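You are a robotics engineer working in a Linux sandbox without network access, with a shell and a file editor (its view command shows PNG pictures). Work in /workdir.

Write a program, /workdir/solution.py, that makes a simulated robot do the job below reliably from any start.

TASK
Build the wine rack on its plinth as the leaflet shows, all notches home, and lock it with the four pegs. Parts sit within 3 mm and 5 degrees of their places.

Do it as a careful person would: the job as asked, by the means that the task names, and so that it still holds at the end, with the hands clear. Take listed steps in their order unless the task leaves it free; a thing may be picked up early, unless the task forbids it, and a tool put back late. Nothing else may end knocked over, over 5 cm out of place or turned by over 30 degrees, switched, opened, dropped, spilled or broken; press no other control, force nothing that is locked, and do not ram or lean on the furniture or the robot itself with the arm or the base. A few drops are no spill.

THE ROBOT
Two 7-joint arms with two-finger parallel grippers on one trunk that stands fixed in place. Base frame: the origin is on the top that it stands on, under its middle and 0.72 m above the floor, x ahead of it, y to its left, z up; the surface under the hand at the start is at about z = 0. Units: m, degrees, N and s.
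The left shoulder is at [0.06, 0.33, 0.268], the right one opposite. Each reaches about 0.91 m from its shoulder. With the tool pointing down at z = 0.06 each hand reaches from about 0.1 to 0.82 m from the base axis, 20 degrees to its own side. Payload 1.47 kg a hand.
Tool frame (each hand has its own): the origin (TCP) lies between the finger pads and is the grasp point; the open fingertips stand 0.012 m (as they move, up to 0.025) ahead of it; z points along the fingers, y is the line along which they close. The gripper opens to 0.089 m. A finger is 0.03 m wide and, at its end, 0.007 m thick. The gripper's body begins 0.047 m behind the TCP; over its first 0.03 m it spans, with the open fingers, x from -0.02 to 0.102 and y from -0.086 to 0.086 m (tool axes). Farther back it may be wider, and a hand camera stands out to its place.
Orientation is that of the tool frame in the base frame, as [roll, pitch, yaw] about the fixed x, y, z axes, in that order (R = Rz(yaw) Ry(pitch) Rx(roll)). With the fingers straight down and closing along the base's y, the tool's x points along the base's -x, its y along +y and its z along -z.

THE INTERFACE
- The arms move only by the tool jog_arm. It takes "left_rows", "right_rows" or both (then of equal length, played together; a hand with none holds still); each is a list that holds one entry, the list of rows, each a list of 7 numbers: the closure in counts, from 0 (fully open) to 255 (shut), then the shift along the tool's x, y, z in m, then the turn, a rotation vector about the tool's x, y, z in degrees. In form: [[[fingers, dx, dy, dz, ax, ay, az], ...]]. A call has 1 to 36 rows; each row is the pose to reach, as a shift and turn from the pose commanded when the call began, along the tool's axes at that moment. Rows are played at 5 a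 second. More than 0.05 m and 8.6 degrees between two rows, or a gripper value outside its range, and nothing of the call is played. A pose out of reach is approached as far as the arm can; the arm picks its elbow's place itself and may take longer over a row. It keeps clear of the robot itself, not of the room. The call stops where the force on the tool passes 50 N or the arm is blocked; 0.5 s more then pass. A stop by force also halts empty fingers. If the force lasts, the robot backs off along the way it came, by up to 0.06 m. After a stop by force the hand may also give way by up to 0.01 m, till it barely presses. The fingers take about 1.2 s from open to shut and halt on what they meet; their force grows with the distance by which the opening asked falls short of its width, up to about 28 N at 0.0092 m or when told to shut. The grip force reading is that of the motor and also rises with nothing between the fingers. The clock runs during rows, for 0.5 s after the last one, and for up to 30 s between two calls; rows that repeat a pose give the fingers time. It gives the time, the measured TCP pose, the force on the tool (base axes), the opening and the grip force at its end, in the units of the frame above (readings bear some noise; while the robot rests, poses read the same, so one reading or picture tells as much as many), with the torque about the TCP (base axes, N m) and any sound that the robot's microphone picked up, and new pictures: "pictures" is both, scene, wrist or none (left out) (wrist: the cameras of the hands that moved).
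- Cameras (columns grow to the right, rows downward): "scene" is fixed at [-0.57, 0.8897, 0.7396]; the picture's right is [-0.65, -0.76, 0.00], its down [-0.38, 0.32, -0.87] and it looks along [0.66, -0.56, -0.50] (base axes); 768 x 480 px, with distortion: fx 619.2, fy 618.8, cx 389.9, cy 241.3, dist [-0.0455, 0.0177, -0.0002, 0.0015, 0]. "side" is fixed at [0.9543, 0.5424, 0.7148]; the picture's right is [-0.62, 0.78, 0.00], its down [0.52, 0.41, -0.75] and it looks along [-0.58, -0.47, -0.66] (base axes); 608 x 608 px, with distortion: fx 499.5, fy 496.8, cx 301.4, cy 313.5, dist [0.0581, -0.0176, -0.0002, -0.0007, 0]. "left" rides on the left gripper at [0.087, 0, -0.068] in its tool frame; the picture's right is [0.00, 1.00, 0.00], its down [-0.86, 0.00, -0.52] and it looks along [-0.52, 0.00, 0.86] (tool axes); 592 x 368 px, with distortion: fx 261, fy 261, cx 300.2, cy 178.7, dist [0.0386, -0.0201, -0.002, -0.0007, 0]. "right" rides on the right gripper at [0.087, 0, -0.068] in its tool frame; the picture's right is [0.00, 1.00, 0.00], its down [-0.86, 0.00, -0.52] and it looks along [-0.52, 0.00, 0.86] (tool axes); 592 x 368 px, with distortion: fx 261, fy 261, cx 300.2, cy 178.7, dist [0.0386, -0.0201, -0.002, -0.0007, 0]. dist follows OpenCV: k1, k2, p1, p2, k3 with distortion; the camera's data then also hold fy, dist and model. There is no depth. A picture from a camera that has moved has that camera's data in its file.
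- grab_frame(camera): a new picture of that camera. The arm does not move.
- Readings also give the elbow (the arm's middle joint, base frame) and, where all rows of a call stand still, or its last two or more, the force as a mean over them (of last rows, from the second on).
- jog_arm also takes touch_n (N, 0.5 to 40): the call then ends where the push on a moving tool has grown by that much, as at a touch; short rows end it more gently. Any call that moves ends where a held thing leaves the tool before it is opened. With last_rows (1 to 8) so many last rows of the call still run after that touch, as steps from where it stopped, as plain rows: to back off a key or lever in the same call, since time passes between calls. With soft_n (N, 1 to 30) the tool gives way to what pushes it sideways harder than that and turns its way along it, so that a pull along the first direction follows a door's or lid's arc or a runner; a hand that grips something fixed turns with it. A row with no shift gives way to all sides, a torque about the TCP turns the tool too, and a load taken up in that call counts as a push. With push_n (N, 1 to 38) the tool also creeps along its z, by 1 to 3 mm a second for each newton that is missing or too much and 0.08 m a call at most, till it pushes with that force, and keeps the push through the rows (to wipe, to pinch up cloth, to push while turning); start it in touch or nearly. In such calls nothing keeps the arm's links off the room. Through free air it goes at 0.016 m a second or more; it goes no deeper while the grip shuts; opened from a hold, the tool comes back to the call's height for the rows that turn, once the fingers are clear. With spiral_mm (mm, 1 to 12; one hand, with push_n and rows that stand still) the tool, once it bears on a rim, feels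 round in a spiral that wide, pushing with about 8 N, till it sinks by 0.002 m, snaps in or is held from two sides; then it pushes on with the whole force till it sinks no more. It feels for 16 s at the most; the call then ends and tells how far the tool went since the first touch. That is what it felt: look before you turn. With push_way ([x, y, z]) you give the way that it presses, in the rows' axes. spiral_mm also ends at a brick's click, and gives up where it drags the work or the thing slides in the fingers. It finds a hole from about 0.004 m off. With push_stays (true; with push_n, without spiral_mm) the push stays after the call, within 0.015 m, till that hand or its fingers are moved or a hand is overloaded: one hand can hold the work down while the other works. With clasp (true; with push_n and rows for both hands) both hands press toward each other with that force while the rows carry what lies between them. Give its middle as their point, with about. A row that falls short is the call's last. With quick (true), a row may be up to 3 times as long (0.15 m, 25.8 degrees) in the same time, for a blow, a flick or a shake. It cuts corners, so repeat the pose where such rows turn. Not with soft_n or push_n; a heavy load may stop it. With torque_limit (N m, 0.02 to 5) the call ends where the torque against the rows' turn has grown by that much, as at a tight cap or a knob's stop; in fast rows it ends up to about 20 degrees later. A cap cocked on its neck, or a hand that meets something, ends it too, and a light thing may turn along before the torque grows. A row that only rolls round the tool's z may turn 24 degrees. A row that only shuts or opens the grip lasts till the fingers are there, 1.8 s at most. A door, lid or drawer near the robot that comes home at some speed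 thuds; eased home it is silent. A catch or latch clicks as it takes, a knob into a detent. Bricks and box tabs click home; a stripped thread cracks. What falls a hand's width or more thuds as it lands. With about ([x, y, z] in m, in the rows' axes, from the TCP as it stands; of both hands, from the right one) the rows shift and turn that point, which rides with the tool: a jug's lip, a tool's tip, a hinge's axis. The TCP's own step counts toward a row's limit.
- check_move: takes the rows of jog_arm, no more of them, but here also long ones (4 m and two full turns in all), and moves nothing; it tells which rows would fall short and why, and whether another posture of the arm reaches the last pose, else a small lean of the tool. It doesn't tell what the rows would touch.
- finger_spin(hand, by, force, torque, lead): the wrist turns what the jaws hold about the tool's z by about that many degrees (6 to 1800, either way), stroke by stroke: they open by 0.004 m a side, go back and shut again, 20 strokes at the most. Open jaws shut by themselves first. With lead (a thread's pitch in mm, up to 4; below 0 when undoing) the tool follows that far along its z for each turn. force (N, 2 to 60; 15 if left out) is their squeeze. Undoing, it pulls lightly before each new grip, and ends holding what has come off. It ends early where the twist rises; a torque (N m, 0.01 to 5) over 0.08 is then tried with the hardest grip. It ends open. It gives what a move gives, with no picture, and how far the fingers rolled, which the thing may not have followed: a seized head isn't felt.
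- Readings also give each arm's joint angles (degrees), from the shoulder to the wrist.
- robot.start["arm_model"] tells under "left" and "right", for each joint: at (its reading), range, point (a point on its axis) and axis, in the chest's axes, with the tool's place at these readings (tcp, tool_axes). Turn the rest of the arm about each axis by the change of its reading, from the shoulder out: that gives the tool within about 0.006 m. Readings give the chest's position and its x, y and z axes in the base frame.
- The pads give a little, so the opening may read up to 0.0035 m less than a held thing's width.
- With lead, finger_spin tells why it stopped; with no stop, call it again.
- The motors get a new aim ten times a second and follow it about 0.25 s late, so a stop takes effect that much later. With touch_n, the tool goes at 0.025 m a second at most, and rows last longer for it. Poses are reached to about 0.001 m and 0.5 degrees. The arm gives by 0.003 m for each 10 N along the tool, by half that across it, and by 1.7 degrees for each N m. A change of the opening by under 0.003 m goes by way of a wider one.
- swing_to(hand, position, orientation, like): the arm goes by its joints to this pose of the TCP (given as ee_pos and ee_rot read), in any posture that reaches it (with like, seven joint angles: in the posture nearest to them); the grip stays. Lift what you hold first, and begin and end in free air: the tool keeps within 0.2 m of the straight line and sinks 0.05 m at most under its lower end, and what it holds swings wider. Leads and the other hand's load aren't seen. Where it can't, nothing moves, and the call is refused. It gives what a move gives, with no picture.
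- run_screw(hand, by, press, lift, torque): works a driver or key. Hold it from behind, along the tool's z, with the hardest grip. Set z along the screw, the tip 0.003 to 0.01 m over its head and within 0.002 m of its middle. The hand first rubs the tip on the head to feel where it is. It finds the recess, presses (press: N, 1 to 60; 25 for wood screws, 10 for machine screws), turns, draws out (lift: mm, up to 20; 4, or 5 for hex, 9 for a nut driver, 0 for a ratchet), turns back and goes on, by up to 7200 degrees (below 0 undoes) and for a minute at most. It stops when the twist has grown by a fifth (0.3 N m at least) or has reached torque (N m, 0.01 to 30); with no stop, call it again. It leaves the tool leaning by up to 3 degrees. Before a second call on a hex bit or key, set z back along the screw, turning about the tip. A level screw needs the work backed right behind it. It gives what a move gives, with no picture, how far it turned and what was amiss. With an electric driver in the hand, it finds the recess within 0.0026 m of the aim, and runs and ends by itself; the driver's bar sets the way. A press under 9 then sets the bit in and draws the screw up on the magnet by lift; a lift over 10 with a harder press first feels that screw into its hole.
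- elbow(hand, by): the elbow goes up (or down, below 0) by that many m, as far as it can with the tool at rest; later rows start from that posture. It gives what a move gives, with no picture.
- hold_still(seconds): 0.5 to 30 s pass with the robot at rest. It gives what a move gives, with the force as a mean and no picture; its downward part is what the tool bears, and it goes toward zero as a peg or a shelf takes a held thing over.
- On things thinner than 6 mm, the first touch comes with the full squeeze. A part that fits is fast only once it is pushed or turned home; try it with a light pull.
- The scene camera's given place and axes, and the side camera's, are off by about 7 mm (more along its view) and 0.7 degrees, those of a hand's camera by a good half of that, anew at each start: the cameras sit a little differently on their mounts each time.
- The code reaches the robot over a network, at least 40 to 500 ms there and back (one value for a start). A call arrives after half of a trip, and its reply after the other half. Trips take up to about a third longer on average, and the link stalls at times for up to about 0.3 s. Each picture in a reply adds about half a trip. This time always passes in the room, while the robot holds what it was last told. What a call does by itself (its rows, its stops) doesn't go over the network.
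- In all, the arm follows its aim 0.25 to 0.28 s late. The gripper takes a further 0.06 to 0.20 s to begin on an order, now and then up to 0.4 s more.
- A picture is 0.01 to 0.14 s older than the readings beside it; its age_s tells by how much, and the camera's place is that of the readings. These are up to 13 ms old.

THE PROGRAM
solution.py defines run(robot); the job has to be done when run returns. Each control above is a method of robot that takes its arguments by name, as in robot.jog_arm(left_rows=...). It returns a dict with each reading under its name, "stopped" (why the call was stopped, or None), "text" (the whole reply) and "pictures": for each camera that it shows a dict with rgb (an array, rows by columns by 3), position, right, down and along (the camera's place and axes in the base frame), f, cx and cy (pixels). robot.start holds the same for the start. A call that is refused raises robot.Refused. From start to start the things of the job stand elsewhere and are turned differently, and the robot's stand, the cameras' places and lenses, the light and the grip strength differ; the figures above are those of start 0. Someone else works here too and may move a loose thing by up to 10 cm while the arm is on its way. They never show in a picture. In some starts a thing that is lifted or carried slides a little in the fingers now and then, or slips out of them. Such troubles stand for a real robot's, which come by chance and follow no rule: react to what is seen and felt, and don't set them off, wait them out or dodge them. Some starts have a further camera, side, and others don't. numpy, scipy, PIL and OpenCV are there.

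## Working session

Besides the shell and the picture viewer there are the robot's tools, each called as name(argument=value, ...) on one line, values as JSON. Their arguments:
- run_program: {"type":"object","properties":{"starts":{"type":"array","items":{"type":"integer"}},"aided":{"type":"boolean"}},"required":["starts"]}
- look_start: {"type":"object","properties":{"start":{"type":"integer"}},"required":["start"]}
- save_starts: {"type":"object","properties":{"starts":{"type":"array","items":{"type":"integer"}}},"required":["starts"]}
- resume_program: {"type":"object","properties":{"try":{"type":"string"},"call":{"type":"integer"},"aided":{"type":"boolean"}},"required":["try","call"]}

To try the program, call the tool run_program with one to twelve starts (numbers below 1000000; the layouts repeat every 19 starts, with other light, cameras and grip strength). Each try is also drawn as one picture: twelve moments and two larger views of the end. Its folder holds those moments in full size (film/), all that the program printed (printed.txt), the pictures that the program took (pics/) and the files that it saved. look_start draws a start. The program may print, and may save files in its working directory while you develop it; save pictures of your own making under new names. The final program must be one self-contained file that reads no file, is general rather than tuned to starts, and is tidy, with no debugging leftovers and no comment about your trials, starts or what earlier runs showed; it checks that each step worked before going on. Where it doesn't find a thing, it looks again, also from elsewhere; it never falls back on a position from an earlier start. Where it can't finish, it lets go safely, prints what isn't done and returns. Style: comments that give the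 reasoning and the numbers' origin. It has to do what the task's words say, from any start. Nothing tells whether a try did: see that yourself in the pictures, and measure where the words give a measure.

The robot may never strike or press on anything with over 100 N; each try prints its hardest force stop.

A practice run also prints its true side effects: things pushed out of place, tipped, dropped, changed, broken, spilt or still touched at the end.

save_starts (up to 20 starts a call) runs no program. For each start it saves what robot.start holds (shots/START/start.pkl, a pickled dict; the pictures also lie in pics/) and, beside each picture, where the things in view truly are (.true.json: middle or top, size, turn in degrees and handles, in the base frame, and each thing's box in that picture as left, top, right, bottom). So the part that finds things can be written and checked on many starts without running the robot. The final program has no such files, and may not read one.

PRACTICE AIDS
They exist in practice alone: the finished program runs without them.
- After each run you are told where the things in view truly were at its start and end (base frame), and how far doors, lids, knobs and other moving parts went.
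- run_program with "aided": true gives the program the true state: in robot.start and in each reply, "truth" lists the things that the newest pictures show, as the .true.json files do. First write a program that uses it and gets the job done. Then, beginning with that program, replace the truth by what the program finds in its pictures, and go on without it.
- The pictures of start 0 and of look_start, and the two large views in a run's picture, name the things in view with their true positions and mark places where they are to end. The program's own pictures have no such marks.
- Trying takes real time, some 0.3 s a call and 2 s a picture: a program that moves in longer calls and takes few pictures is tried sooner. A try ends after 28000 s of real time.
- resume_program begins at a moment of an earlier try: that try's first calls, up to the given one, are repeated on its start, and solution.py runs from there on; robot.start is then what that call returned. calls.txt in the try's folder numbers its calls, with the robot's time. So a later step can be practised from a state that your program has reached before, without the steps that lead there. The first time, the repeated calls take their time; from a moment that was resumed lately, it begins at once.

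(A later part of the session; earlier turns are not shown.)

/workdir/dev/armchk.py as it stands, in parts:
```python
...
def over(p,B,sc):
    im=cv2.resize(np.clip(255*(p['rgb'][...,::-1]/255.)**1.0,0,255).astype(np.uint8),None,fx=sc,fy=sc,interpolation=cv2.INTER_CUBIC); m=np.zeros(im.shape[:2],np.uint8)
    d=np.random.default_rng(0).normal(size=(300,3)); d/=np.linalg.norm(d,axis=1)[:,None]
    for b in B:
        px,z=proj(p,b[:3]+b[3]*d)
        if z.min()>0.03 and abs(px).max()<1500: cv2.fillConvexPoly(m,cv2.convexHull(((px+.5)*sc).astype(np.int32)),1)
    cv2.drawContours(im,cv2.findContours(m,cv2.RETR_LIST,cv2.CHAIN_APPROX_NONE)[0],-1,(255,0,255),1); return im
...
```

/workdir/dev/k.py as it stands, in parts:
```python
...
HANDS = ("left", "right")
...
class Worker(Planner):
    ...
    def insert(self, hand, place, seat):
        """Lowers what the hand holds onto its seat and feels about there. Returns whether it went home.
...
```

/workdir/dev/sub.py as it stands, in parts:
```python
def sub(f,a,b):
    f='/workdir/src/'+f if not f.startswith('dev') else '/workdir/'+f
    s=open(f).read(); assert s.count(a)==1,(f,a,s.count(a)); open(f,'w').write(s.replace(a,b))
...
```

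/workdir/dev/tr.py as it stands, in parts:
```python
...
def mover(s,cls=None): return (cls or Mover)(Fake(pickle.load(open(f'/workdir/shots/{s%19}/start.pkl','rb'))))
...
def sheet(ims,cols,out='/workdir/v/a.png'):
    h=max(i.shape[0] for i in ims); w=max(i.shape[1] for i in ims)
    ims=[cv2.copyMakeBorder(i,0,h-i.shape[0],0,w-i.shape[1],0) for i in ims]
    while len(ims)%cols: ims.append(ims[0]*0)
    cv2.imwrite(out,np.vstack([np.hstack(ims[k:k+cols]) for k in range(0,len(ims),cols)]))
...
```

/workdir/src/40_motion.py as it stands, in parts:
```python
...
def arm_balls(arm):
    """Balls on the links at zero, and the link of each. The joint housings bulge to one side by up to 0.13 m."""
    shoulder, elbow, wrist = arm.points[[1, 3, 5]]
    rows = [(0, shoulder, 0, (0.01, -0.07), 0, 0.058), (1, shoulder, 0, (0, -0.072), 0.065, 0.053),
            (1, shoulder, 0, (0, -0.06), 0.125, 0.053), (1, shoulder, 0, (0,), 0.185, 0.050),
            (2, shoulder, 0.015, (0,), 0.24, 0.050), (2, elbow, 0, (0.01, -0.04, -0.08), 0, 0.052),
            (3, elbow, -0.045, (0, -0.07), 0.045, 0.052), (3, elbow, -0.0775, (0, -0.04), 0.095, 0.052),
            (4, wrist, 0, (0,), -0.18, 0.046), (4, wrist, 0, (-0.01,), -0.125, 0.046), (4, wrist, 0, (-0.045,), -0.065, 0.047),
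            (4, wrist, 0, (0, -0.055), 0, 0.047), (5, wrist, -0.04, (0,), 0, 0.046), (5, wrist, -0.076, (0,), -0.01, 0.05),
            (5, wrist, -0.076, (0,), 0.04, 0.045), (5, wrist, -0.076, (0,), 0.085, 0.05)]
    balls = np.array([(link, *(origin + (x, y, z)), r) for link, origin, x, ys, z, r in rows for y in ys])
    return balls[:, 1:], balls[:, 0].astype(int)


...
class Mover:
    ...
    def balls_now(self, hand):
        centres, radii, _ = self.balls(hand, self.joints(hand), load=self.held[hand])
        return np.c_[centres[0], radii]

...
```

```bash
cd /workdir && cat src/85_build.py src/90_run.py src/55_find.py
```

```text
# ---------------------------------------------------------------- the job

class Builder(Worker):
    """Works through the leaflet one step at a time, each chosen from how things stand."""

    def __init__(self, robot):
        super().__init__(robot)
        self.peg_spots = []  # where a peg can still be taken when the rack stands

    def open_places(self):
        """The empty places of the lowest layer that has any."""
        empty = [place for place in PLACES if place.number not in self.built]
        return [place for place in empty if place.layer == empty[0].layer]

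    def loose(self, shape):
        return [body for body in self.lying_about() if body.shape is shape and body.base is None]

    def targets(self, places):
        """The poses in which a part may be let go at some places, and from how high it comes."""
        turns = range(0, 360, 30) if places[0].shape is PEG else (0, 180)
        poses = [shift(z=p.release) @ self.plinth.pose @ p.slot @ turn(Z, a) for p in places for a in turns]
        return poses, places[0].entry - places[0].release + HOVER

    @contextlib.contextmanager
    def finished(self):
        """Plans in the room as it will be when only the pegs are left."""
        bodies = self.bodies
        self.bodies = [b for b in bodies if b.shape not in LAYERS]
        self.bodies += [Body(p.shape, self.plinth.pose @ p.slot, self.plinth) for p in PLACES if p.shape is not PEG]
        try:
            yield
        finally:
            self.bodies = bodies

    def test_of_spots(self, shape):
        """A test of whether a thing that waits at some pose can be brought from there to its place."""
        places = [p for p in PLACES if p.shape is shape and p.number not in self.built]
        targets = self.targets([p for p in places if p.layer == places[0].layer])
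        room = self.finished if shape is PEG else contextlib.nullcontext
        body, grips, tried = Body(shape, stance(shape)), [], set()
        with room():
            for hand, _, grip in self.picks([body]):
                key = hand, grip.after.round(4).tobytes()
                if firm(shape, grip.after) and key not in tried and len(grips) < 10:
                    if all(h != hand or apart(g.after, grip.after)[1] > 5 for h, g in grips):
                        tried.add(key)
                        grips += [(hand, grip)] * bool(self.best_put(hand, (body, inverse(grip.after)), *targets))

        def useful(where):
            body.pose = where
            with room():
                return any(self.plan_pick(hand, body, grip) for hand, grip in grips)
        return useful

    def plan_relay(self, bodies):
        """A pick with which one of the things can be put where it is easier to get, or None."""
        for body in bodies:
            picks = []
            for hand, _, grip in self.picks([body]):
                fit_for = body.shape is not PEG or from_above(PEG, grip.after)
                if fit_for and all(p.hand != hand or apart(p.grip.before, grip.before)[1] > 25 for p in picks):
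                    picks += filter(None, [self.plan_pick(hand, body, grip)])
                    if len(picks) > 4:
                        break
            holds = [(pick.hand, inverse(pick.grip.after)) for pick in picks]
            upright = [hold for hold in holds if from_above(body.shape, inverse(hold[1]))]
            wait = upright and self.plan_wait(body, upright, self.test_of_spots(body.shape))
            for pick, (hand, in_hand) in zip(picks, holds):
                if in_hand is wait[1] if wait else body.shape is not PEG and self.plan_handover(hand, (body, in_hand)):
                    return pick
        return None

    def walled_in(self):
        """The pegs that the finished rack would keep the hands from."""
        pegs = []
        with self.finished():
            for peg in self.loose(PEG):
                if not any(apart(peg.pose, spot)[0] < 0.003 for spot in self.peg_spots):
                    if any(self.plan_pick(*option) for option in self.picks([peg]) if firm(PEG, option[2].after)):
                        self.peg_spots.append(peg.pose)
                    else:
                        pegs.append(peg)
        return pegs

    def deliver(self, hand):
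        """Builds in what a hand holds or, if that can't be done now or with this grip, puts it down."""
        (body, in_hand), places = self.held[hand], self.open_places()
        if body.shape is places[0].shape and firm(body.shape, inverse(in_hand)):
            puts = itertools.islice(self.puts(hand, self.held[hand], *self.targets(places)), 10)
            options = [(min(places, key=lambda p: apart(self.plinth.pose @ p.slot, put.target)[0]), put) for put in puts]
            watched = (option for option in options if any(True for _ in self.watching(hand, *option)))
            if options:
                return self.fit_in(hand, *next(watched, options[0]))
        upright = [(hand, in_hand)] * int(from_above(body.shape, inverse(in_hand)))
        wait = upright and self.plan_wait(body, upright, self.test_of_spots(body.shape))
        handover = not wait and body.shape is not PEG and self.plan_handover(hand, self.held[hand])
        if handover:
            return self.hand_over(hand, *handover)
        wait = wait or self.plan_wait(body, [(hand, in_hand)], lambda where: True)
        if wait is None:
            self.shunned = []
            raise Trouble("no place to put the %s down" % body.shape.name)
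        return self.set_down(hand, *wait[2:])

    def in_the_way(self):
        """The loose things that have tumbled, and so may bear on others, or that lie on the plinth or the rack."""
        local = {body: apply(inverse(self.plinth.pose) @ body.pose, body.shape.balls[:, :3])
                 for shape in dict.fromkeys((*LAYERS, PEG)) for body in self.loose(shape)}
        return [body for body, points in local.items() if tumbled(body) or (abs(points[:, :2]) < PLINTH.high[:2]).all(1).any()]

    def advance(self):
        """Does the next thing that needs doing."""
        if self.lost:
            return self.search()
        for hand in HANDS:
            if self.held[hand]:
                return self.deliver(hand)
        places = self.open_places()
        due, in_the_way = self.loose(places[0].shape), self.in_the_way()
        pick = self.plan_move([body for body in due if body in in_the_way], *self.targets(places))
        pick = pick or self.plan_relay(in_the_way) or places[0].shape is not PEG and self.plan_relay(self.walled_in())
        pick = pick or self.plan_move(due, *self.targets(places)) or self.plan_relay(due)
        if not pick:
            self.shunned = []
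            raise Trouble("no way to bring a %s to its place" % places[0].shape.name)
        return self.take(pick)

    def build(self):
        """Goes on till all is built, or till one part has met with 10 setbacks or taken 30 steps."""
        most = steps = setbacks = 0
        while len(self.built) < len(PLACES):
            try:
                self.advance()
            except Trouble as trouble:
                setbacks += 1
                if setbacks >= 10:
                    raise
                print("Setback:", trouble)
            steps += 1
            if len(self.built) > most:
                most, steps, setbacks, self.shunned = len(self.built), 0, 0, []
            if steps >= 30:
                raise Trouble("no headway")

    def let_go(self, hand):
        """Puts down what a hand holds: on a free place if there is a way to one, else where it is, by feel."""
        wait = self.plan_wait(self.held[hand][0], [(hand, self.held[hand][1])], lambda where: True)
        if wait:
            with contextlib.suppress(Trouble):
                self.set_down(hand, *wait[2:])
        if self.held[hand]:
            self.slide(hand, -self.tool(hand)[2, 3] * Z, pace=0.012, touch_n=4)
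            self.release(hand, self.gap(hand) + 0.01)

    def finish(self):
        """Leaves both hands empty and well clear of the rack, and tells what isn't done."""
        self.shunned = []
        for hand in HANDS:
            with contextlib.suppress(Trouble):
                if self.held[hand]:
                    self.let_go(hand)
                if self.built:
                    self.retire(hand, np.c_[apply(self.plinth.pose, [(x, 0, 0.17) for x in (-0.08, 0.08)]), (0.2, 0.2)])
        missing = collections.Counter(place.shape.name for place in PLACES if place.number not in self.built)
        if missing:
            print("Not built in:", ", ".join("%d x %s" % (count, name) for name, count in missing.items()))
        else:
            print("The rack is built and pegged.")


def run(robot):
    builder = Builder(robot)
    try:
        builder.survey()
        builder.build()
    except Trouble as trouble:
        print("Stopped:", trouble)
    finally:
        builder.finish()


# ---------------------------------------------------------------- finding things from scratch

class Map:
    """Level slices through a box of the room, on which the pictures are laid and averaged.

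    What really lies at a slice's height falls on the same place in all pictures; all else is smeared."""

    UNSEEN = 0.3

    def __init__(self, frame, half, cell):
        self.cell, self.shape = cell, tuple(8 * math.ceil(h / cell / 4) for h in half[::-1])
        self.frame = frame @ shift(*((1 - np.array(self.shape[::-1])) * cell / 2))
        rows, columns = np.indices(np.array(self.shape) // 8 + 2) * 8 - 4.5
        self.coarse = np.stack([columns * cell, rows * cell, 0 * rows], -1)

    def slice(self, views, images, masks, z, unseen=UNSEEN):
        total, count = np.full(self.shape, 0.3 * unseen, np.float32), np.full(self.shape, 0.3, np.float32)
        for view, image, mask in zip(views, images, masks):
            pixels = view.project(self.coarse + z * Z, self.frame)[0].astype(np.float32)
            pixels = np.ascontiguousarray(cv2.resize(pixels, None, fx=8, fy=8)[8:-8, 8:-8])
            seen = cv2.remap(mask, pixels, None, cv2.INTER_NEAREST)
            total += seen * cv2.remap(image, pixels, None, cv2.INTER_LINEAR)
            count += seen
        return total / count

    def place(self, row, column, yaw=0.0):
        return self.frame @ flat(column * self.cell, row * self.cell, 0, yaw)


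def rim_probes(shape, cell):
    """Pairs of points just inside and outside a thing's rim as seen from above, at the height of its top there."""
    if shape is LEAFLET:  # its rim is that of the slanted board
        rim = [(s * 0.2115, h, s, 0) for s in (-1, 1) for h in np.linspace(0.02, 0.285, 10)]
        rim += [(x, 0.1525 + s * 0.1525, 0, s) for s in (-1, 1) for x in np.linspace(-0.19, 0.19, 12)]
        points, outward = np.moveaxis(np.reshape(rim, (-1, 2, 2)) @ np.array([X, LEAFLET_UP]), 1, 0)
        return points - 0.012 * outward, points + 0.018 * outward
    lows, highs, low, high = shape.boxes[..., 0], shape.boxes[..., 1], shape.low[:2], shape.high[:2]
    inner, outer = [], []
    for axis, side in itertools.product((0, 1), (-1, 1)):
        length = (high - low)[1 - axis]
        for along in np.linspace(-1, 1, round(math.sqrt(length / 0.0004))) * (length / 2 - 1.6 * cell):
            point, out = (low + high) / 2, side * np.eye(2)[axis]
            point[1 - axis] += along
            point += out * ((high - low) / 2 - 1.6 * cell)
            under = ((lows[:, :2] <= point) & (point <= highs[:, :2])).all(1)
            if under.any():
                inner.append((*point, highs[under, 2].max()))
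                outer.append((*(point + out * 3.8 * cell), highs[under, 2].max()))
    return np.array(inner), np.array(outer)


def upright_candidates(shape, views, frame, half, known, count):
    """The likeliest poses of an upright thing within a rectangle, best first, with their scores (1 would be perfect)."""
    cell = {LEAFLET: 0.006, PLINTH: 0.005, **{holder: 0.004 for holder in HOLDERS}}.get(shape, 0.0025)
    inner, outer = rim_probes(shape, cell)
    middle = shape.middle * (1, 1, 0)
    probes = np.vstack([inner, outer]) - middle
    span = np.linalg.norm(probes[:, :2], axis=1).max()
    area = Map(frame, np.array(half) + span + 2 * cell, cell)
    raised = 0.003 * (shape in LAYERS)  # a part stands on the table or 6 mm higher, in a holder
    heights, level = np.unique(np.round((probes[:, 2] + raised) / (3 * cell)) * 3 * cell, return_inverse=True)
    images, masks = [v.lit(shape.colour) for v in views], [v.mask_without(known, 0.001) for v in views]
    volume = np.array([area.slice(views, images, masks, z) for z in heights])
    likely = volume[np.unique(level[:len(inner)])].max(0) > (0.25 if shape in HOLDERS else 0.35)
    border = math.ceil(span / cell) + 1
    rows, columns = np.array(np.nonzero(likely[border:-border, border:-border])) + border
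    starts, values = rows * area.shape[1] + columns, volume.ravel()
    best, best_yaw = np.zeros(len(rows)), np.zeros(len(rows))
    for yaw in np.arange(0, 360 if shape is LEAFLET else 180, math.degrees(2.4 * cell / span)):
        steps = np.round(apply(turn(Z, yaw), probes)[:, :2] / cell).astype(int)
        steps = (level * area.shape[0] + steps[:, 1]) * area.shape[1] + steps[:, 0]
        hopeful = np.flatnonzero(values.take(starts[:, None] + steps[:len(inner):6]).mean(1) > 0.3)
        found = values.take(starts[hopeful, None] + steps)
        score = found[:, :len(inner)].mean(1) - found[:, len(inner):].mean(1)
        better = hopeful[score > best[hopeful]]
        best[better], best_yaw[better] = score[score > best[hopeful]], yaw
    out = []
    while len(out) < count and len(best) and best.max() > 0.15:
        i = best.argmax()
        where = area.place(rows[i], columns[i], best_yaw[i])
        out.append((shift(z=raised) @ where @ shift(*-middle), best[i]))
        local = apply(turn(Z, -best_yaw[i]), np.c_[columns - columns[i], rows - rows[i], 0 * rows] * cell)
        best[(abs(local[:, :2]) < abs(probes[:, :2]).max(0)).all(1)] = 0
    return out


def tumbled_candidates(shape, views, frame, half, known, random):
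    """The likeliest poses of a part that may stand, lean or lie anyhow, best first, with their scores.

    A point in space speaks for the part where the pictures show its colour and no known thing explains that, and
    against it where one shows another colour. Random poses are then jogged toward the points that speak for it."""
    area = Map(frame, half, 0.004)
    images, floors = [], []
    for view in views:
        floor, explained = expected(view, known, shape.colour)
        likely, fresh = view.colour(shape.colour), 1 - cv2.dilate(explained, np.ones((5, 5)))
        images.append(fresh * np.minimum(2 * likely, 1) - 2 * np.maximum(1 - 4 * likely, 0))
        floors.append(np.where(view.clear, floor, np.inf))
    top = 0.12 + max(b.middle[2] for b in known if b.shape in LAYERS + (PLINTH,))
    volume = np.array([area.slice(views, images, [np.uint8(floor < z) for floor in floors], z, -0.2)
                       for z in np.arange(0, top, area.cell)])
    volume = np.pad(volume, 1, constant_values=-4)
    for body in known:  # nothing can be inside another thing
        relation = inverse(body.pose) @ area.frame @ shift(*[-area.cell] * 3)
        ends = apply(inverse(relation), box_corners(body.shape.bounds[None])[0])[:, ::-1] / area.cell
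        block = tuple(map(slice, *np.clip([ends.min(0), ends.max(0) + 1], 0, volume.shape).astype(int)))
        if body.shape in KIT and body.shape is not LEAFLET:
            volume[block][body.shape.distance(apply(relation, np.mgrid[block].T[..., ::-1] * area.cell)).T < 0] = -4
    hot = np.argwhere(volume > 0.25)[:, ::-1] * area.cell
    if len(hot) < 100:
        return []
    probes = random.uniform(shape.low, shape.high, (600, 3))
    probes = probes[shape.distance(probes) < 0][:250] - shape.middle

    def score(centres, turns):
        cells = (centres[:, None] + probes @ turns.transpose(0, 2, 1)) / area.cell + 0.5
        return volume.take(np.ravel_multi_index(cells.astype(int).T[::-1], volume.shape, "clip")).mean(0)

    a, b = hot[random.integers(len(hot), size=(2, 40000))]
    pairs = np.flatnonzero(abs(np.linalg.norm(b - a, axis=1) / shape.high[0] - 1.2) < 0.8)[:6000]
    along = unit(b - a)[pairs]
    across = unit(np.cross(along, random.normal(size=along.shape)))
    centres, turns = (a + b)[pairs] / 2, np.stack([along, across, np.cross(along, across)], -1)
    scores = score(centres, turns)
    for number in range(90):  # ever fewer poses take ever smaller steps, in the ways that the shape leaves unsure
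        keep = np.argsort(-scores)[:max(300, int(2000 * 0.94 ** number))]
        centres, turns, scores = centres[keep], turns[keep], scores[keep]
        steps = random.normal(size=(len(keep), 6)) * (random.random((len(keep), 6)) < 0.4) * 0.98 ** number
        steps *= np.r_[0.02, 0.005, 0.008, 0.012 / shape.high[2], 0.02 / shape.high[0], 0.008 / shape.high[0]]
        trial = centres + np.einsum("nij,nj->ni", turns, steps[:, :3]), turns @ Rotation.from_rotvec(steps[:, 3:]).as_matrix()
        found = score(*trial)
        better = found > scores
        centres[better], turns[better], scores[better] = trial[0][better], trial[1][better], found[better]
    out, taken = [], np.empty((0, len(probes), 3))
    for i in np.argsort(-scores):
        where = area.frame @ pose(centres[i] - area.cell, turns[i])
        if len(out) < 40 and (np.linalg.norm(taken - apply(where, probes), axis=2).mean(1) > 0.005).all():
            taken = np.vstack([taken, apply_all([where, where @ turn(Z, 180)], probes)])  # both ends are alike
            out.append((where @ shift(*-shape.middle), scores[i]))
    return out


def find_bench(views):
    """The rectangle that holds the most table top and the least green or floor, turned so that green lies where
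    the partition and the wall are."""
    area = Map(shift(0.45, 0, 0), (1.4, 1.4), 0.01)
    masks = [v.clear for v in views]
    green = area.slice(views, [v.colour("green") for v in views], masks, 0, 0)
    top = area.slice(views, [sum(v.colour(c) for c in ("table", "yellow", "red")) for v in views], masks, 0, 0)
    size, best = area.shape[0], (0, None)
    for yaw in range(0, 180, 2):
        turned = cv2.getRotationMatrix2D(((size - 1) / 2,) * 2, yaw, 1)
        sums = cv2.blur(cv2.warpAffine(top - 3 * green, turned, (size, size)), (131, 79))  # half the floor is pale
        _, score, _, at = cv2.minMaxLoc(sums)
        if score > best[0]:
            column, row = cv2.invertAffineTransform(turned) @ (*at, 1)
            best = score, area.place(row, column, yaw)
    if best[0] < 0.25:
        return None
    beyond = np.array([(x, 0.44, 0) for x in np.linspace(-0.6, 0.6, 25)] + [(0.72, y, 0) for y in np.linspace(-0.35, 0.35, 15)])
    return max((best[1], best[1] @ turn(Z, 180)),
               key=lambda t: sample(green, apply(inverse(area.frame) @ t, beyond)[:, :2] / area.cell).mean())


def peg_candidates(views, frame, half, known):
    """Pegs may lie, lean or stand, so a head is sought first, as a yellow ball, and then the shaft's way from it."""
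    area = Map(frame, np.array(half) + 0.02, 0.0025)
    images, heights = [v.colour("yellow") for v in views], np.arange(0.009, 0.056, 0.007)
    # A yellow thing, or the leaflet's drawing of one, misleads from any height; others hide only what is lower.
    alike = [b for b in known if b.shape.colour == "yellow" or b.shape is LEAFLET]
    masks = [v.mask_without(alike, 0.002) & [v.mask_without(known, 0, z + 0.002) for z in heights] for v in views]
    radius = np.hypot(*np.mgrid[-7:8, -7:8]) * area.cell
    disc, ring = radius < 0.0075, (radius > 0.0125) & (radius < 0.0175)
    kernel = (disc / disc.sum() - ring / ring.sum()).astype(np.float32)
    heads = np.array([cv2.filter2D(area.slice(views, images, level, z, 0.1), -1, kernel)
                      for z, level in zip(heights, zip(*masks))])
    score = heads.max(0)
    peaks = np.argwhere((score > 0.25) & (score == cv2.dilate(score, np.ones((9, 9)))))
    ways = np.array([(math.cos(a) * math.cos(b), math.sin(a) * math.cos(b), math.sin(b))
                     for b in np.radians(np.arange(-88, 30, 8)) for a in np.arange(0, 6.28, 0.12 / math.cos(b))])
    out = []
    for row, column in sorted(peaks, key=lambda at: -score[tuple(at)])[:16]:
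        head = apply(area.place(row, column), heights[heads[:, row, column].argmax()] * Z)
        if any(body.distance(head[None])[0] < 0.002 for body in known):
            continue
        shafts = head + ways[:, None] * np.linspace(0.014, 0.042, 8)[:, None]
        total, count, level = 0.0, 0.6, abs(shafts[..., 2:] - heights).argmin(-1)
        for view, image, mask in zip(views, images, masks):
            pixels, (middle, depth) = view.project(shafts)[0], view.project(head[None])
            seen = mask.take(np.ravel_multi_index((level, *np.moveaxis(pixels + 0.5, -1, 0)[::-1].astype(int)), mask.shape, "clip"))
            seen = seen * (np.linalg.norm(pixels - middle, axis=-1) > 0.011 * view.focal[0] / depth)
            total, count = total + seen * sample(image, pixels), count + seen
        merit = (total / count).mean(1) - 20 * np.maximum(-0.002 - shafts[:, -1, 2], 0)  # no tip under the table
        for body in known:
            if body.distance(head[None])[0] < 0.045:
                inside = body.distance(shafts).min(1) < -0.003
                standing = (ways[:, 2] < -0.99) * (body.shape is BLOCK)  # in a hole of the block, with its shaft unseen
                merit = np.where(inside, 0.6 * standing, merit)
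        way = ways[merit.argmax()]
        across = unit(np.cross(Z, way))
        where = pose(head + 0.0065 * way, np.c_[across, np.cross(-way, across), -way])
        out.append((where, min(merit.max(), score[row, column])))
    return sorted(out, key=lambda item: -item[1])
```

```bash
cd /workdir && cat dev/armchk.py && cat dev/sub.py && cat dev/tr.py | head -120 && cat dev/x_common.py dev/x_build.py
```

```text
import sys; sys.path.insert(0,'/workdir/dev')
from tr import *
def proj(p,P):
    R=np.array([p['right'],p['down'],p['along']]); l=(P-p['position'])@R.T
    return cv2.projectPoints(l,np.zeros(3),np.zeros(3),np.array([[p['f'],0,p['cx']],[0,p.get('fy',p['f']),p['cy']],[0,0,1]]),np.array(p['dist'],float))[0][:,0],l[:,2]
def over(p,B,sc):
    im=cv2.resize(np.clip(255*(p['rgb'][...,::-1]/255.)**1.0,0,255).astype(np.uint8),None,fx=sc,fy=sc,interpolation=cv2.INTER_CUBIC); m=np.zeros(im.shape[:2],np.uint8)
    d=np.random.default_rng(0).normal(size=(300,3)); d/=np.linalg.norm(d,axis=1)[:,None]
    for b in B:
        px,z=proj(p,b[:3]+b[3]*d)
        if z.min()>0.03 and abs(px).max()<1500: cv2.fillConvexPoly(m,cv2.convexHull(((px+.5)*sc).astype(np.int32)),1)
    cv2.drawContours(im,cv2.findContours(m,cv2.RETR_LIST,cv2.CHAIN_APPROX_NONE)[0],-1,(255,0,255),1); return im
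if __name__=='__main__':
    ims=[]; out,_=pickle.load(open('runs/023_start34/out.pkl','rb')); w=cp('022_start34',521); B=w.balls_now('right')
    ims+=[over(out['scene'],B,2.6)[250:850,480:1380],over(out['side'],B,2.4)[100:1100,500:1100].transpose(1,0,2),over(out['left2'],B,1.5),over(out['left3'],B,1.5)]
    for s in (0,3):
        m=mover(s); B=np.vstack([m.balls_now(h) for h in HANDS]); ims.append(over(m.last['pictures']['side' if 'side' in m.last['pictures'] else 'scene'],B,1.6)[:600,:1000])
    sheet(ims,2)
def sub(f,a,b):
    f='/workdir/src/'+f if not f.startswith('dev') else '/workdir/'+f
    s=open(f).read(); assert s.count(a)==1,(f,a,s.count(a)); open(f,'w').write(s.replace(a,b))
def between(f,a,b,new):
    f='/workdir/src/'+f if not f.startswith('dev') else '/workdir/'+f
    s=open(f).read(); assert s.count(a)==1,(f,a,s.count(a)); i=s.index(a); j=s.index(b,i+1) if b else len(s); open(f,'w').write(s[:i]+new+s[j:])
# dev: truth bodies and logs
import json,glob,pickle,sys,numpy as np
sys.path.insert(0,'/workdir/dev')
import k
from k import *
SH={'dark top bar':BAR,'notched runner':RUNNER,'rack plinth':PLINTH,'scalloped rail':RAIL,'side panel':PANEL}
def things(s):
    seen={}
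    for f in glob.glob(f'/workdir/shots/{s%19}/pics/*.true.json'):
        for t in json.load(open(f))['things']: seen[(t['name'],tuple(t['centre']))]=t
    return list(seen.values())
def truth(s):
    tr=things(s); out=[]
    for t in tr:
        if t['name'] in SH:
            sh=SH[t['name']]; c=t['centre']; out.append(Body(sh,flat(c[0],c[1],c[2]-t['size'][2]/2,t['yaw'])))
    p=np.array([t['centre'] for t in tr if t['name']=='side panel']).mean(0); famB=[t['yaw'] for t in tr if t['name']=='side panel'][0]!=0
    T=flat(p[0],p[1],0,180*famB)@shift(-0.469,0.365,0)
    out+=[Body(BENCH,T@flat(0.336,-0.05,0,-90)),Body(LEAFLET,T@flat(0.526,0.3335,0,-90)),Body(BLOCK,T@flat(0.213,-0.05,0,90)),
      Body(HOLDERS[0],T@flat(0.329,0.34,0,0)),Body(HOLDERS[1],T@flat(0.279,-0.365,0,0)),Body(HOLDERS[2],T@flat(0.469,-0.365,0,90))]
    return out
class Fake:
    Refused=RuntimeError
    def __init__(s,start): s.start=start
def mover(s,cls=None): return (cls or Mover)(Fake(pickle.load(open(f'/workdir/shots/{s%19}/start.pkl','rb'))))
def load(s,files=None):
    m=mover(s); cams={h:Camera() for h in HANDS}; views=[]
    for f in files or [f'/workdir/runs/006_start{s}/log.pkl']:
      for l in pickle.load(open(f,'rb')):
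        h,r,p=l[:3]; m.last=r; n=len(m.arm_balls[h][1])
        v=View(p,cams[h],m.tool(h),m.gap(h),np.vstack([m.fixed,m.balls_now(other(h)),m.balls_now(h)[:n-6]])); v.hand=h; v.tag=l[3] if len(l)>3 else ''; v.rgb=p['rgb']; views.append(v)
    for h in HANDS:
        vs=[v for v in views if v.hand==h]
        if vs: cams[h].learn_table(vs)
    return m,cams,views
def show(v,bodies,sc=2,allb=None,mask=True):
    im=cv2.resize(v.rgb[...,::-1] if hasattr(v,'rgb') else (v.smooth>>8).astype(np.uint8)[...,::-1],None,fx=sc,fy=sc,interpolation=cv2.INTER_CUBIC)
    if mask:
        cs=cv2.findContours(cv2.resize(v.clear,None,fx=sc,fy=sc,interpolation=0),cv2.RETR_LIST,cv2.CHAIN_APPROX_NONE)[0]; cv2.drawContours(im,cs,-1,(255,100,0),1)
    for b in bodies:
        o=Outline(v,b,allb or bodies)
        if len(o.marks)<1: continue
        o.measure(3); w,sure=o.wanted(np.zeros(12),0.7)
        for p,s_ in zip(v.project(o.marks[:,:3],b.pose)[0],sure):
            cv2.circle(im,tuple(int(x) for x in ((p+0.5)*sc-0.5)*16),12 if sc<3 else 20,(0,255,0) if s_>0.5 else (255,0,255),-1,cv2.LINE_AA,4)
    return im
def sheet(ims,cols,out='/workdir/v/a.png'):
    h=max(i.shape[0] for i in ims); w=max(i.shape[1] for i in ims)
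    ims=[cv2.copyMakeBorder(i,0,h-i.shape[0],0,w-i.shape[1],0) for i in ims]
    while len(ims)%cols: ims.append(ims[0]*0)
    cv2.imwrite(out,np.vstack([np.hstack(ims[k:k+cols]) for k in range(0,len(ims),cols)]))
def desc(T):
    e=Rotation.from_matrix(T[:3,:3]).as_euler('xyz',degrees=True); return '(%.1f %.1f %.1f | %.2f %.2f %.2f)'%(*T[:3,3]*1000,*e)
def orth(v,T,ur,vr,s=4,grid=10,gain=1.0,gam=1.0):
    U,V=np.meshgrid(np.arange(ur[0],ur[1],1/s),np.arange(vr[1],vr[0],-1/s))
    q=v.project(np.stack([U,V,0*U],-1)/1000,T)[0].astype(np.float32)
    im=cv2.remap((v.rgb if hasattr(v,'rgb') else (v.smooth>>8).astype(np.uint8))[...,::-1].copy(),q[...,0],q[...,1],cv2.INTER_CUBIC)
    im=np.clip(255*(im/255.*gain)**gam,0,255).astype(np.uint8); ov=im.copy()
    for a in range(int(np.ceil(ur[0]/grid))*grid,ur[1],grid):
        x=int(round((a-ur[0])*s));cv2.line(ov,(x,0),(x,9999),(255,255,0),1);cv2.putText(im,str(a),(x+2,10),0,0.35,(255,255,255),1)
    for a in range(int(np.ceil(vr[0]/grid))*grid,vr[1],grid):
        y=int(round((vr[1]-a)*s));cv2.line(ov,(0,y),(9999,y),(255,255,0),1);cv2.putText(im,str(a),(2,y-2),0,0.35,(255,255,255),1)
    return cv2.addWeighted(im,0.8,ov,0.2,0)
def load0():
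    m,cams,views=load(0,['runs/006_start0/log.pkl','runs/003_start0/log.pkl','runs/004_start0/log.pkl']); B=truth(0)
    P,E=pickle.load(open('/workdir/dev/fit0.pkl','rb'))
    for b,(n,T) in zip(B,P): b.pose=T
    for h in HANDS: cams[h].error=E[h]
    return m,cams,views,B
def edge_errors(pairs,shapes,far=0.3):
    # pairs: (view, bodies)
    acc={}
    for v,B in pairs:
        for b in B:
            if b.shape not in shapes: continue
            o=Outline(v,b,B)
            if len(o.marks)<4: continue
            o.measure(3); w,sure=o.wanted(np.zeros(12),1.5)
            for mk,r,wi,si in zip(o.marks,o.rows,w,sure):
                if np.linalg.norm(apply(b.pose,mk[:3])-v.eye)>far or si<0.4: continue
                p=mk[:3].copy(); d=mk[3:6]; sg=np.where(p<0,-1,1); sg[2]=1
                p=p*sg; d=d*sg; ax=np.argmax(abs(d))
                key=(b.shape.name,'xyz'[ax] if abs(d[ax])>0.999 else 'o',*[(int(round(p[i]*1e3)) if i!=ax else -1) if abs(d[ax])>0.999 else int(round(p[i]*100))*10 for i in range(3)])
                acc.setdefault(key,[]).append(np.r_[r[:3]*sg/1000,wi])
    for key in sorted(acc):
        A=np.array(acc[key])
        if len(A)<12: continue
        N=A[:,:3].T@A[:,:3]+np.eye(3)*0.02*len(A); x=np.linalg.solve(N,A[:,:3].T@A[:,3])
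        print(key,len(A),x.round(2),'rms %.2f'%np.std(A[:,3]-A[:,:3]@x))
SHAPES={s.name:s for s in list(KIT)+[BENCH]}
def lay(s): return [Body(SHAPES[n],T) for n,T in pickle.load(open(f'/workdir/dev/lay/{s%19}.pkl','rb'))]
import functools,os
@functools.lru_cache
def pic_files(d):
    ns=sorted(int(os.path.basename(f)[:-4]) for f in glob.glob(d+'/views/*.pkl'))
    fs=sorted((f for f in glob.glob(d+'/pics/*.png') if not os.path.basename(f).startswith('000')),key=lambda f:int(os.path.basename(f).split('_')[0]))
    return dict(zip(ns[::-1],fs[::-1]))
def loadview(d,n,cams=None):
    import os
    x=pickle.load(open(f'{d}/views/{n:03d}.pkl','rb')); v=View.__new__(View); v.__dict__.update({k:y for k,y in x.items() if k!='clear'})
    f=pic_files(d)[n]; v.rgb=cv2.imread(f)[...,::-1].copy()
    v.smooth=cv2.GaussianBlur(v.rgb.astype(np.uint16)*256,(0,0),0.7); v._cells=None
    v.free=cv2.imdecode(x['free'],0) if 'free' in x else 255*np.unpackbits(x['clear'])[:v.rgb.shape[0]*v.rgb.shape[1]].reshape(v.rgb.shape[:2])
    if cams is not None and v.hand in cams: v.camera=cams[v.hand]
    else:
        v.camera=Camera(); v.camera.error,v.camera.table,m=x['cam']; v.camera.given=[m]; v.camera.known=True
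        if cams is not None: cams[v.hand]=v.camera
    v.B=[Body(SHAPES[n_],T) for n_,T in x['bodies']]
    return v
def loadrun(d,ns=None):
    cams={}; ns=ns or sorted(pic_files(d))
    return [loadview(d,n,cams) for n in ns[::-1]][::-1]
def crop(v,p,half=40,sc=4,bodies=(),allb=None):
    im=show(v,bodies,sc,allb,mask=False); c=v.project(np.array([p]))[0][0]*sc
    im=cv2.getRectSubPix(im,(2*half*sc,2*half*sc),tuple(map(float,c))); cv2.putText(im,'#%s'%getattr(v,'n',''),(4,14),0,0.5,(0,255,255),1); return im

def top(B,S=260,x0=-0.15,y0=0.85,W=1.7,H=1.25):
    im=np.full((int(H*S),int(W*S),3),255,np.uint8)
    px=lambda p:np.c_[(y0-p[:,1])*S,(H+x0-p[:,0])*S]
    col={'yellow':(40,190,230),'red':(40,60,200),'brown':(40,60,90),'grey':(150,150,150),'white':(230,210,190),'table':(215,230,240)}

import pickle,time,os,traceback
def desc(T):
    e=Rotation.from_matrix(T[:3,:3]).as_euler('xyz',degrees=True); return '(%.1f %.1f %.1f | %.2f %.2f %.2f)'%(*T[:3,3]*1000,*e)
LOG=open('log.txt','w',buffering=1)
def fmt(x):
    if isinstance(x,np.ndarray): return desc(x) if x.shape==(4,4) else np.array2string(x,precision=4,suppress_small=True)
    if isinstance(x,(float,np.floating)): return '%.3f'%x
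    if isinstance(x,(tuple,list)): return '['+' '.join(fmt(a) for a in x)+']'
    return str(x)
class Counted:
    def __init__(s,r,n=0):
        s.r=r; s.n=n; s.Refused=r.Refused; s.start=dict(r.start)
    def __getattr__(s,name):
        if name.startswith('__'): raise AttributeError(name)
        f=getattr(s.r,name)
        def call(**kw):
            s.n+=1; return f(**kw)
        return call
def note(self,*w): LOG.write('%6.1f #%d %s\n'%(self.last['clock'],self.robot.n,' '.join(fmt(x) for x in w)))
Watcher.note=note
_trouble=Trouble.__init__
def _tinit(self,*a): LOG.write('       TROUBLE %s\n'%a); _trouble(self,*a)
Trouble.__init__=_tinit
os.makedirs('views',exist_ok=True)
_look=Watcher.look
def look(self,hand):
    v=_look(self,hand); v.n=self.robot.n; v.hand=hand
    d={k:x for k,x in v.__dict__.items() if k not in('camera','smooth','_cells','free')}; d['free']=cv2.imencode('.png',v.free)[1]
    c=v.camera; d['cam']=(c.error,c.table,c.mount); d['bodies']=[(b.shape.name,b.pose) for b in self.bodies if b.shape.colour]
    d['last']={k:x for k,x in self.last.items() if k not in('pictures','text','arm_model')}
    d['held']={h:x and (self.bodies.index(x[0]),x[1]) for h,x in self.held.items()}
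    pickle.dump(d,open('views/%03d.pkl'%v.n,'wb')); return v
Watcher.look=look
SHAPES={s.name:s for s in list(KIT)+[BENCH]}
class _P(pickle.Pickler):
    def __init__(s,f): super().__init__(f); s.objs=[]
    def persistent_id(s,o):
        if isinstance(o,Shape): return ('s',o.name)
        if isinstance(o,Place): return ('p',o.number)
        if isinstance(o,(Body,Camera)):
            if not any(o is x for x in s.objs): s.objs.append(o)
            return (type(o).__name__,[o is x for x in s.objs].index(True))
class _U(pickle.Unpickler):
    def __init__(s,f): super().__init__(f); s.objs={}
    def persistent_load(s,p):
        if p[0]=='s': return SHAPES[p[1]]
        if p[0]=='p': return PLACES[p[1]]
        c=globals()[p[0]]; return s.objs.setdefault(p[1],c.__new__(c))
SKIP=('robot','arms','arm_balls','fixed','barred','views','last')
def checkpoint(w):
    os.makedirs('cp',exist_ok=True)
    d={k:x for k,x in w.__dict__.items() if k not in SKIP}; d['last']={k:x for k,x in w.last.items() if k not in('pictures','arm_model')}
    with open('cp/%03d.pkl'%w.robot.n,'wb') as f:
        p=_P(f); p.dump(d); i=0
        while i<len(p.objs): p.dump(p.objs[i].__dict__); i+=1
    w.note('== checkpoint',len(w.built),'cpu',round(time.process_time()))
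def restore(w,path):
    with open(path,'rb') as f:
        u=_U(f); d=u.load(); i=0
        while i<len(u.objs): x=u.load(); u.objs[i].__dict__.update(x); i+=1
    w.__dict__.update(d); w.views=[]; return w
def begin(robot,resume):
    if resume:
        r=Counted(robot,resume[1]); r.start=dict(pickle.load(open('/workdir/runs/%s/start.pkl'%resume[0],'rb')))
    else: r=Counted(robot)
    pickle.dump({k:x for k,x in r.start.items() if k!='pictures'},open('start.pkl','wb'))
    w=Builder(r)
    if resume: restore(w,'/workdir/runs/%s/cp/%03d.pkl'%tuple(resume))
    else: w.survey()
    return w
RESUME=None
_advance=Builder.advance
def advance(self):
    checkpoint(self); return _advance(self)
Builder.advance=advance
def run(robot):
    w=begin(robot,RESUME)
    try: w.build()
    except Trouble as e: print('GAVE UP',e)
    checkpoint(w); w.finish()
    print(len(w.built),w.last['clock'],round(time.process_time()))
```

```bash
cd /workdir && cp -r src src_022 && python3 - <<'E'
import sys; sys.path.insert(0,'dev')
from sub import *
sub('40_motion.py',"""(0, shoulder, 0, (0.01, -0.07), 0, 0.058), (1, shoulder, 0, (0, -0.072), 0.065, 0.053),
            (1, shoulder, 0, (0, -0.06), 0.125, 0.053)""","""(0, shoulder, 0, (-0.01, 0.07), 0, 0.058), (1, shoulder, 0, (0, 0.072), 0.065, 0.053),
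            (1, shoulder, 0, (0, 0.06), 0.125, 0.053)""")
E
dev/build.sh dev/x_common.py dev/x_build.py; python3 - <<'E'
import sys; sys.path.insert(0,'/workdir/dev')
from armchk import *
ims=[]
for s in (0,1,2,5,7,9):
    m=mover(s); B=np.vstack([m.balls_now(h) for h in HANDS])
    ims.append(over(m.last['pictures']['scene'],B,1.25))
sheet(ims,2)
E
```

```text
(no output)
```

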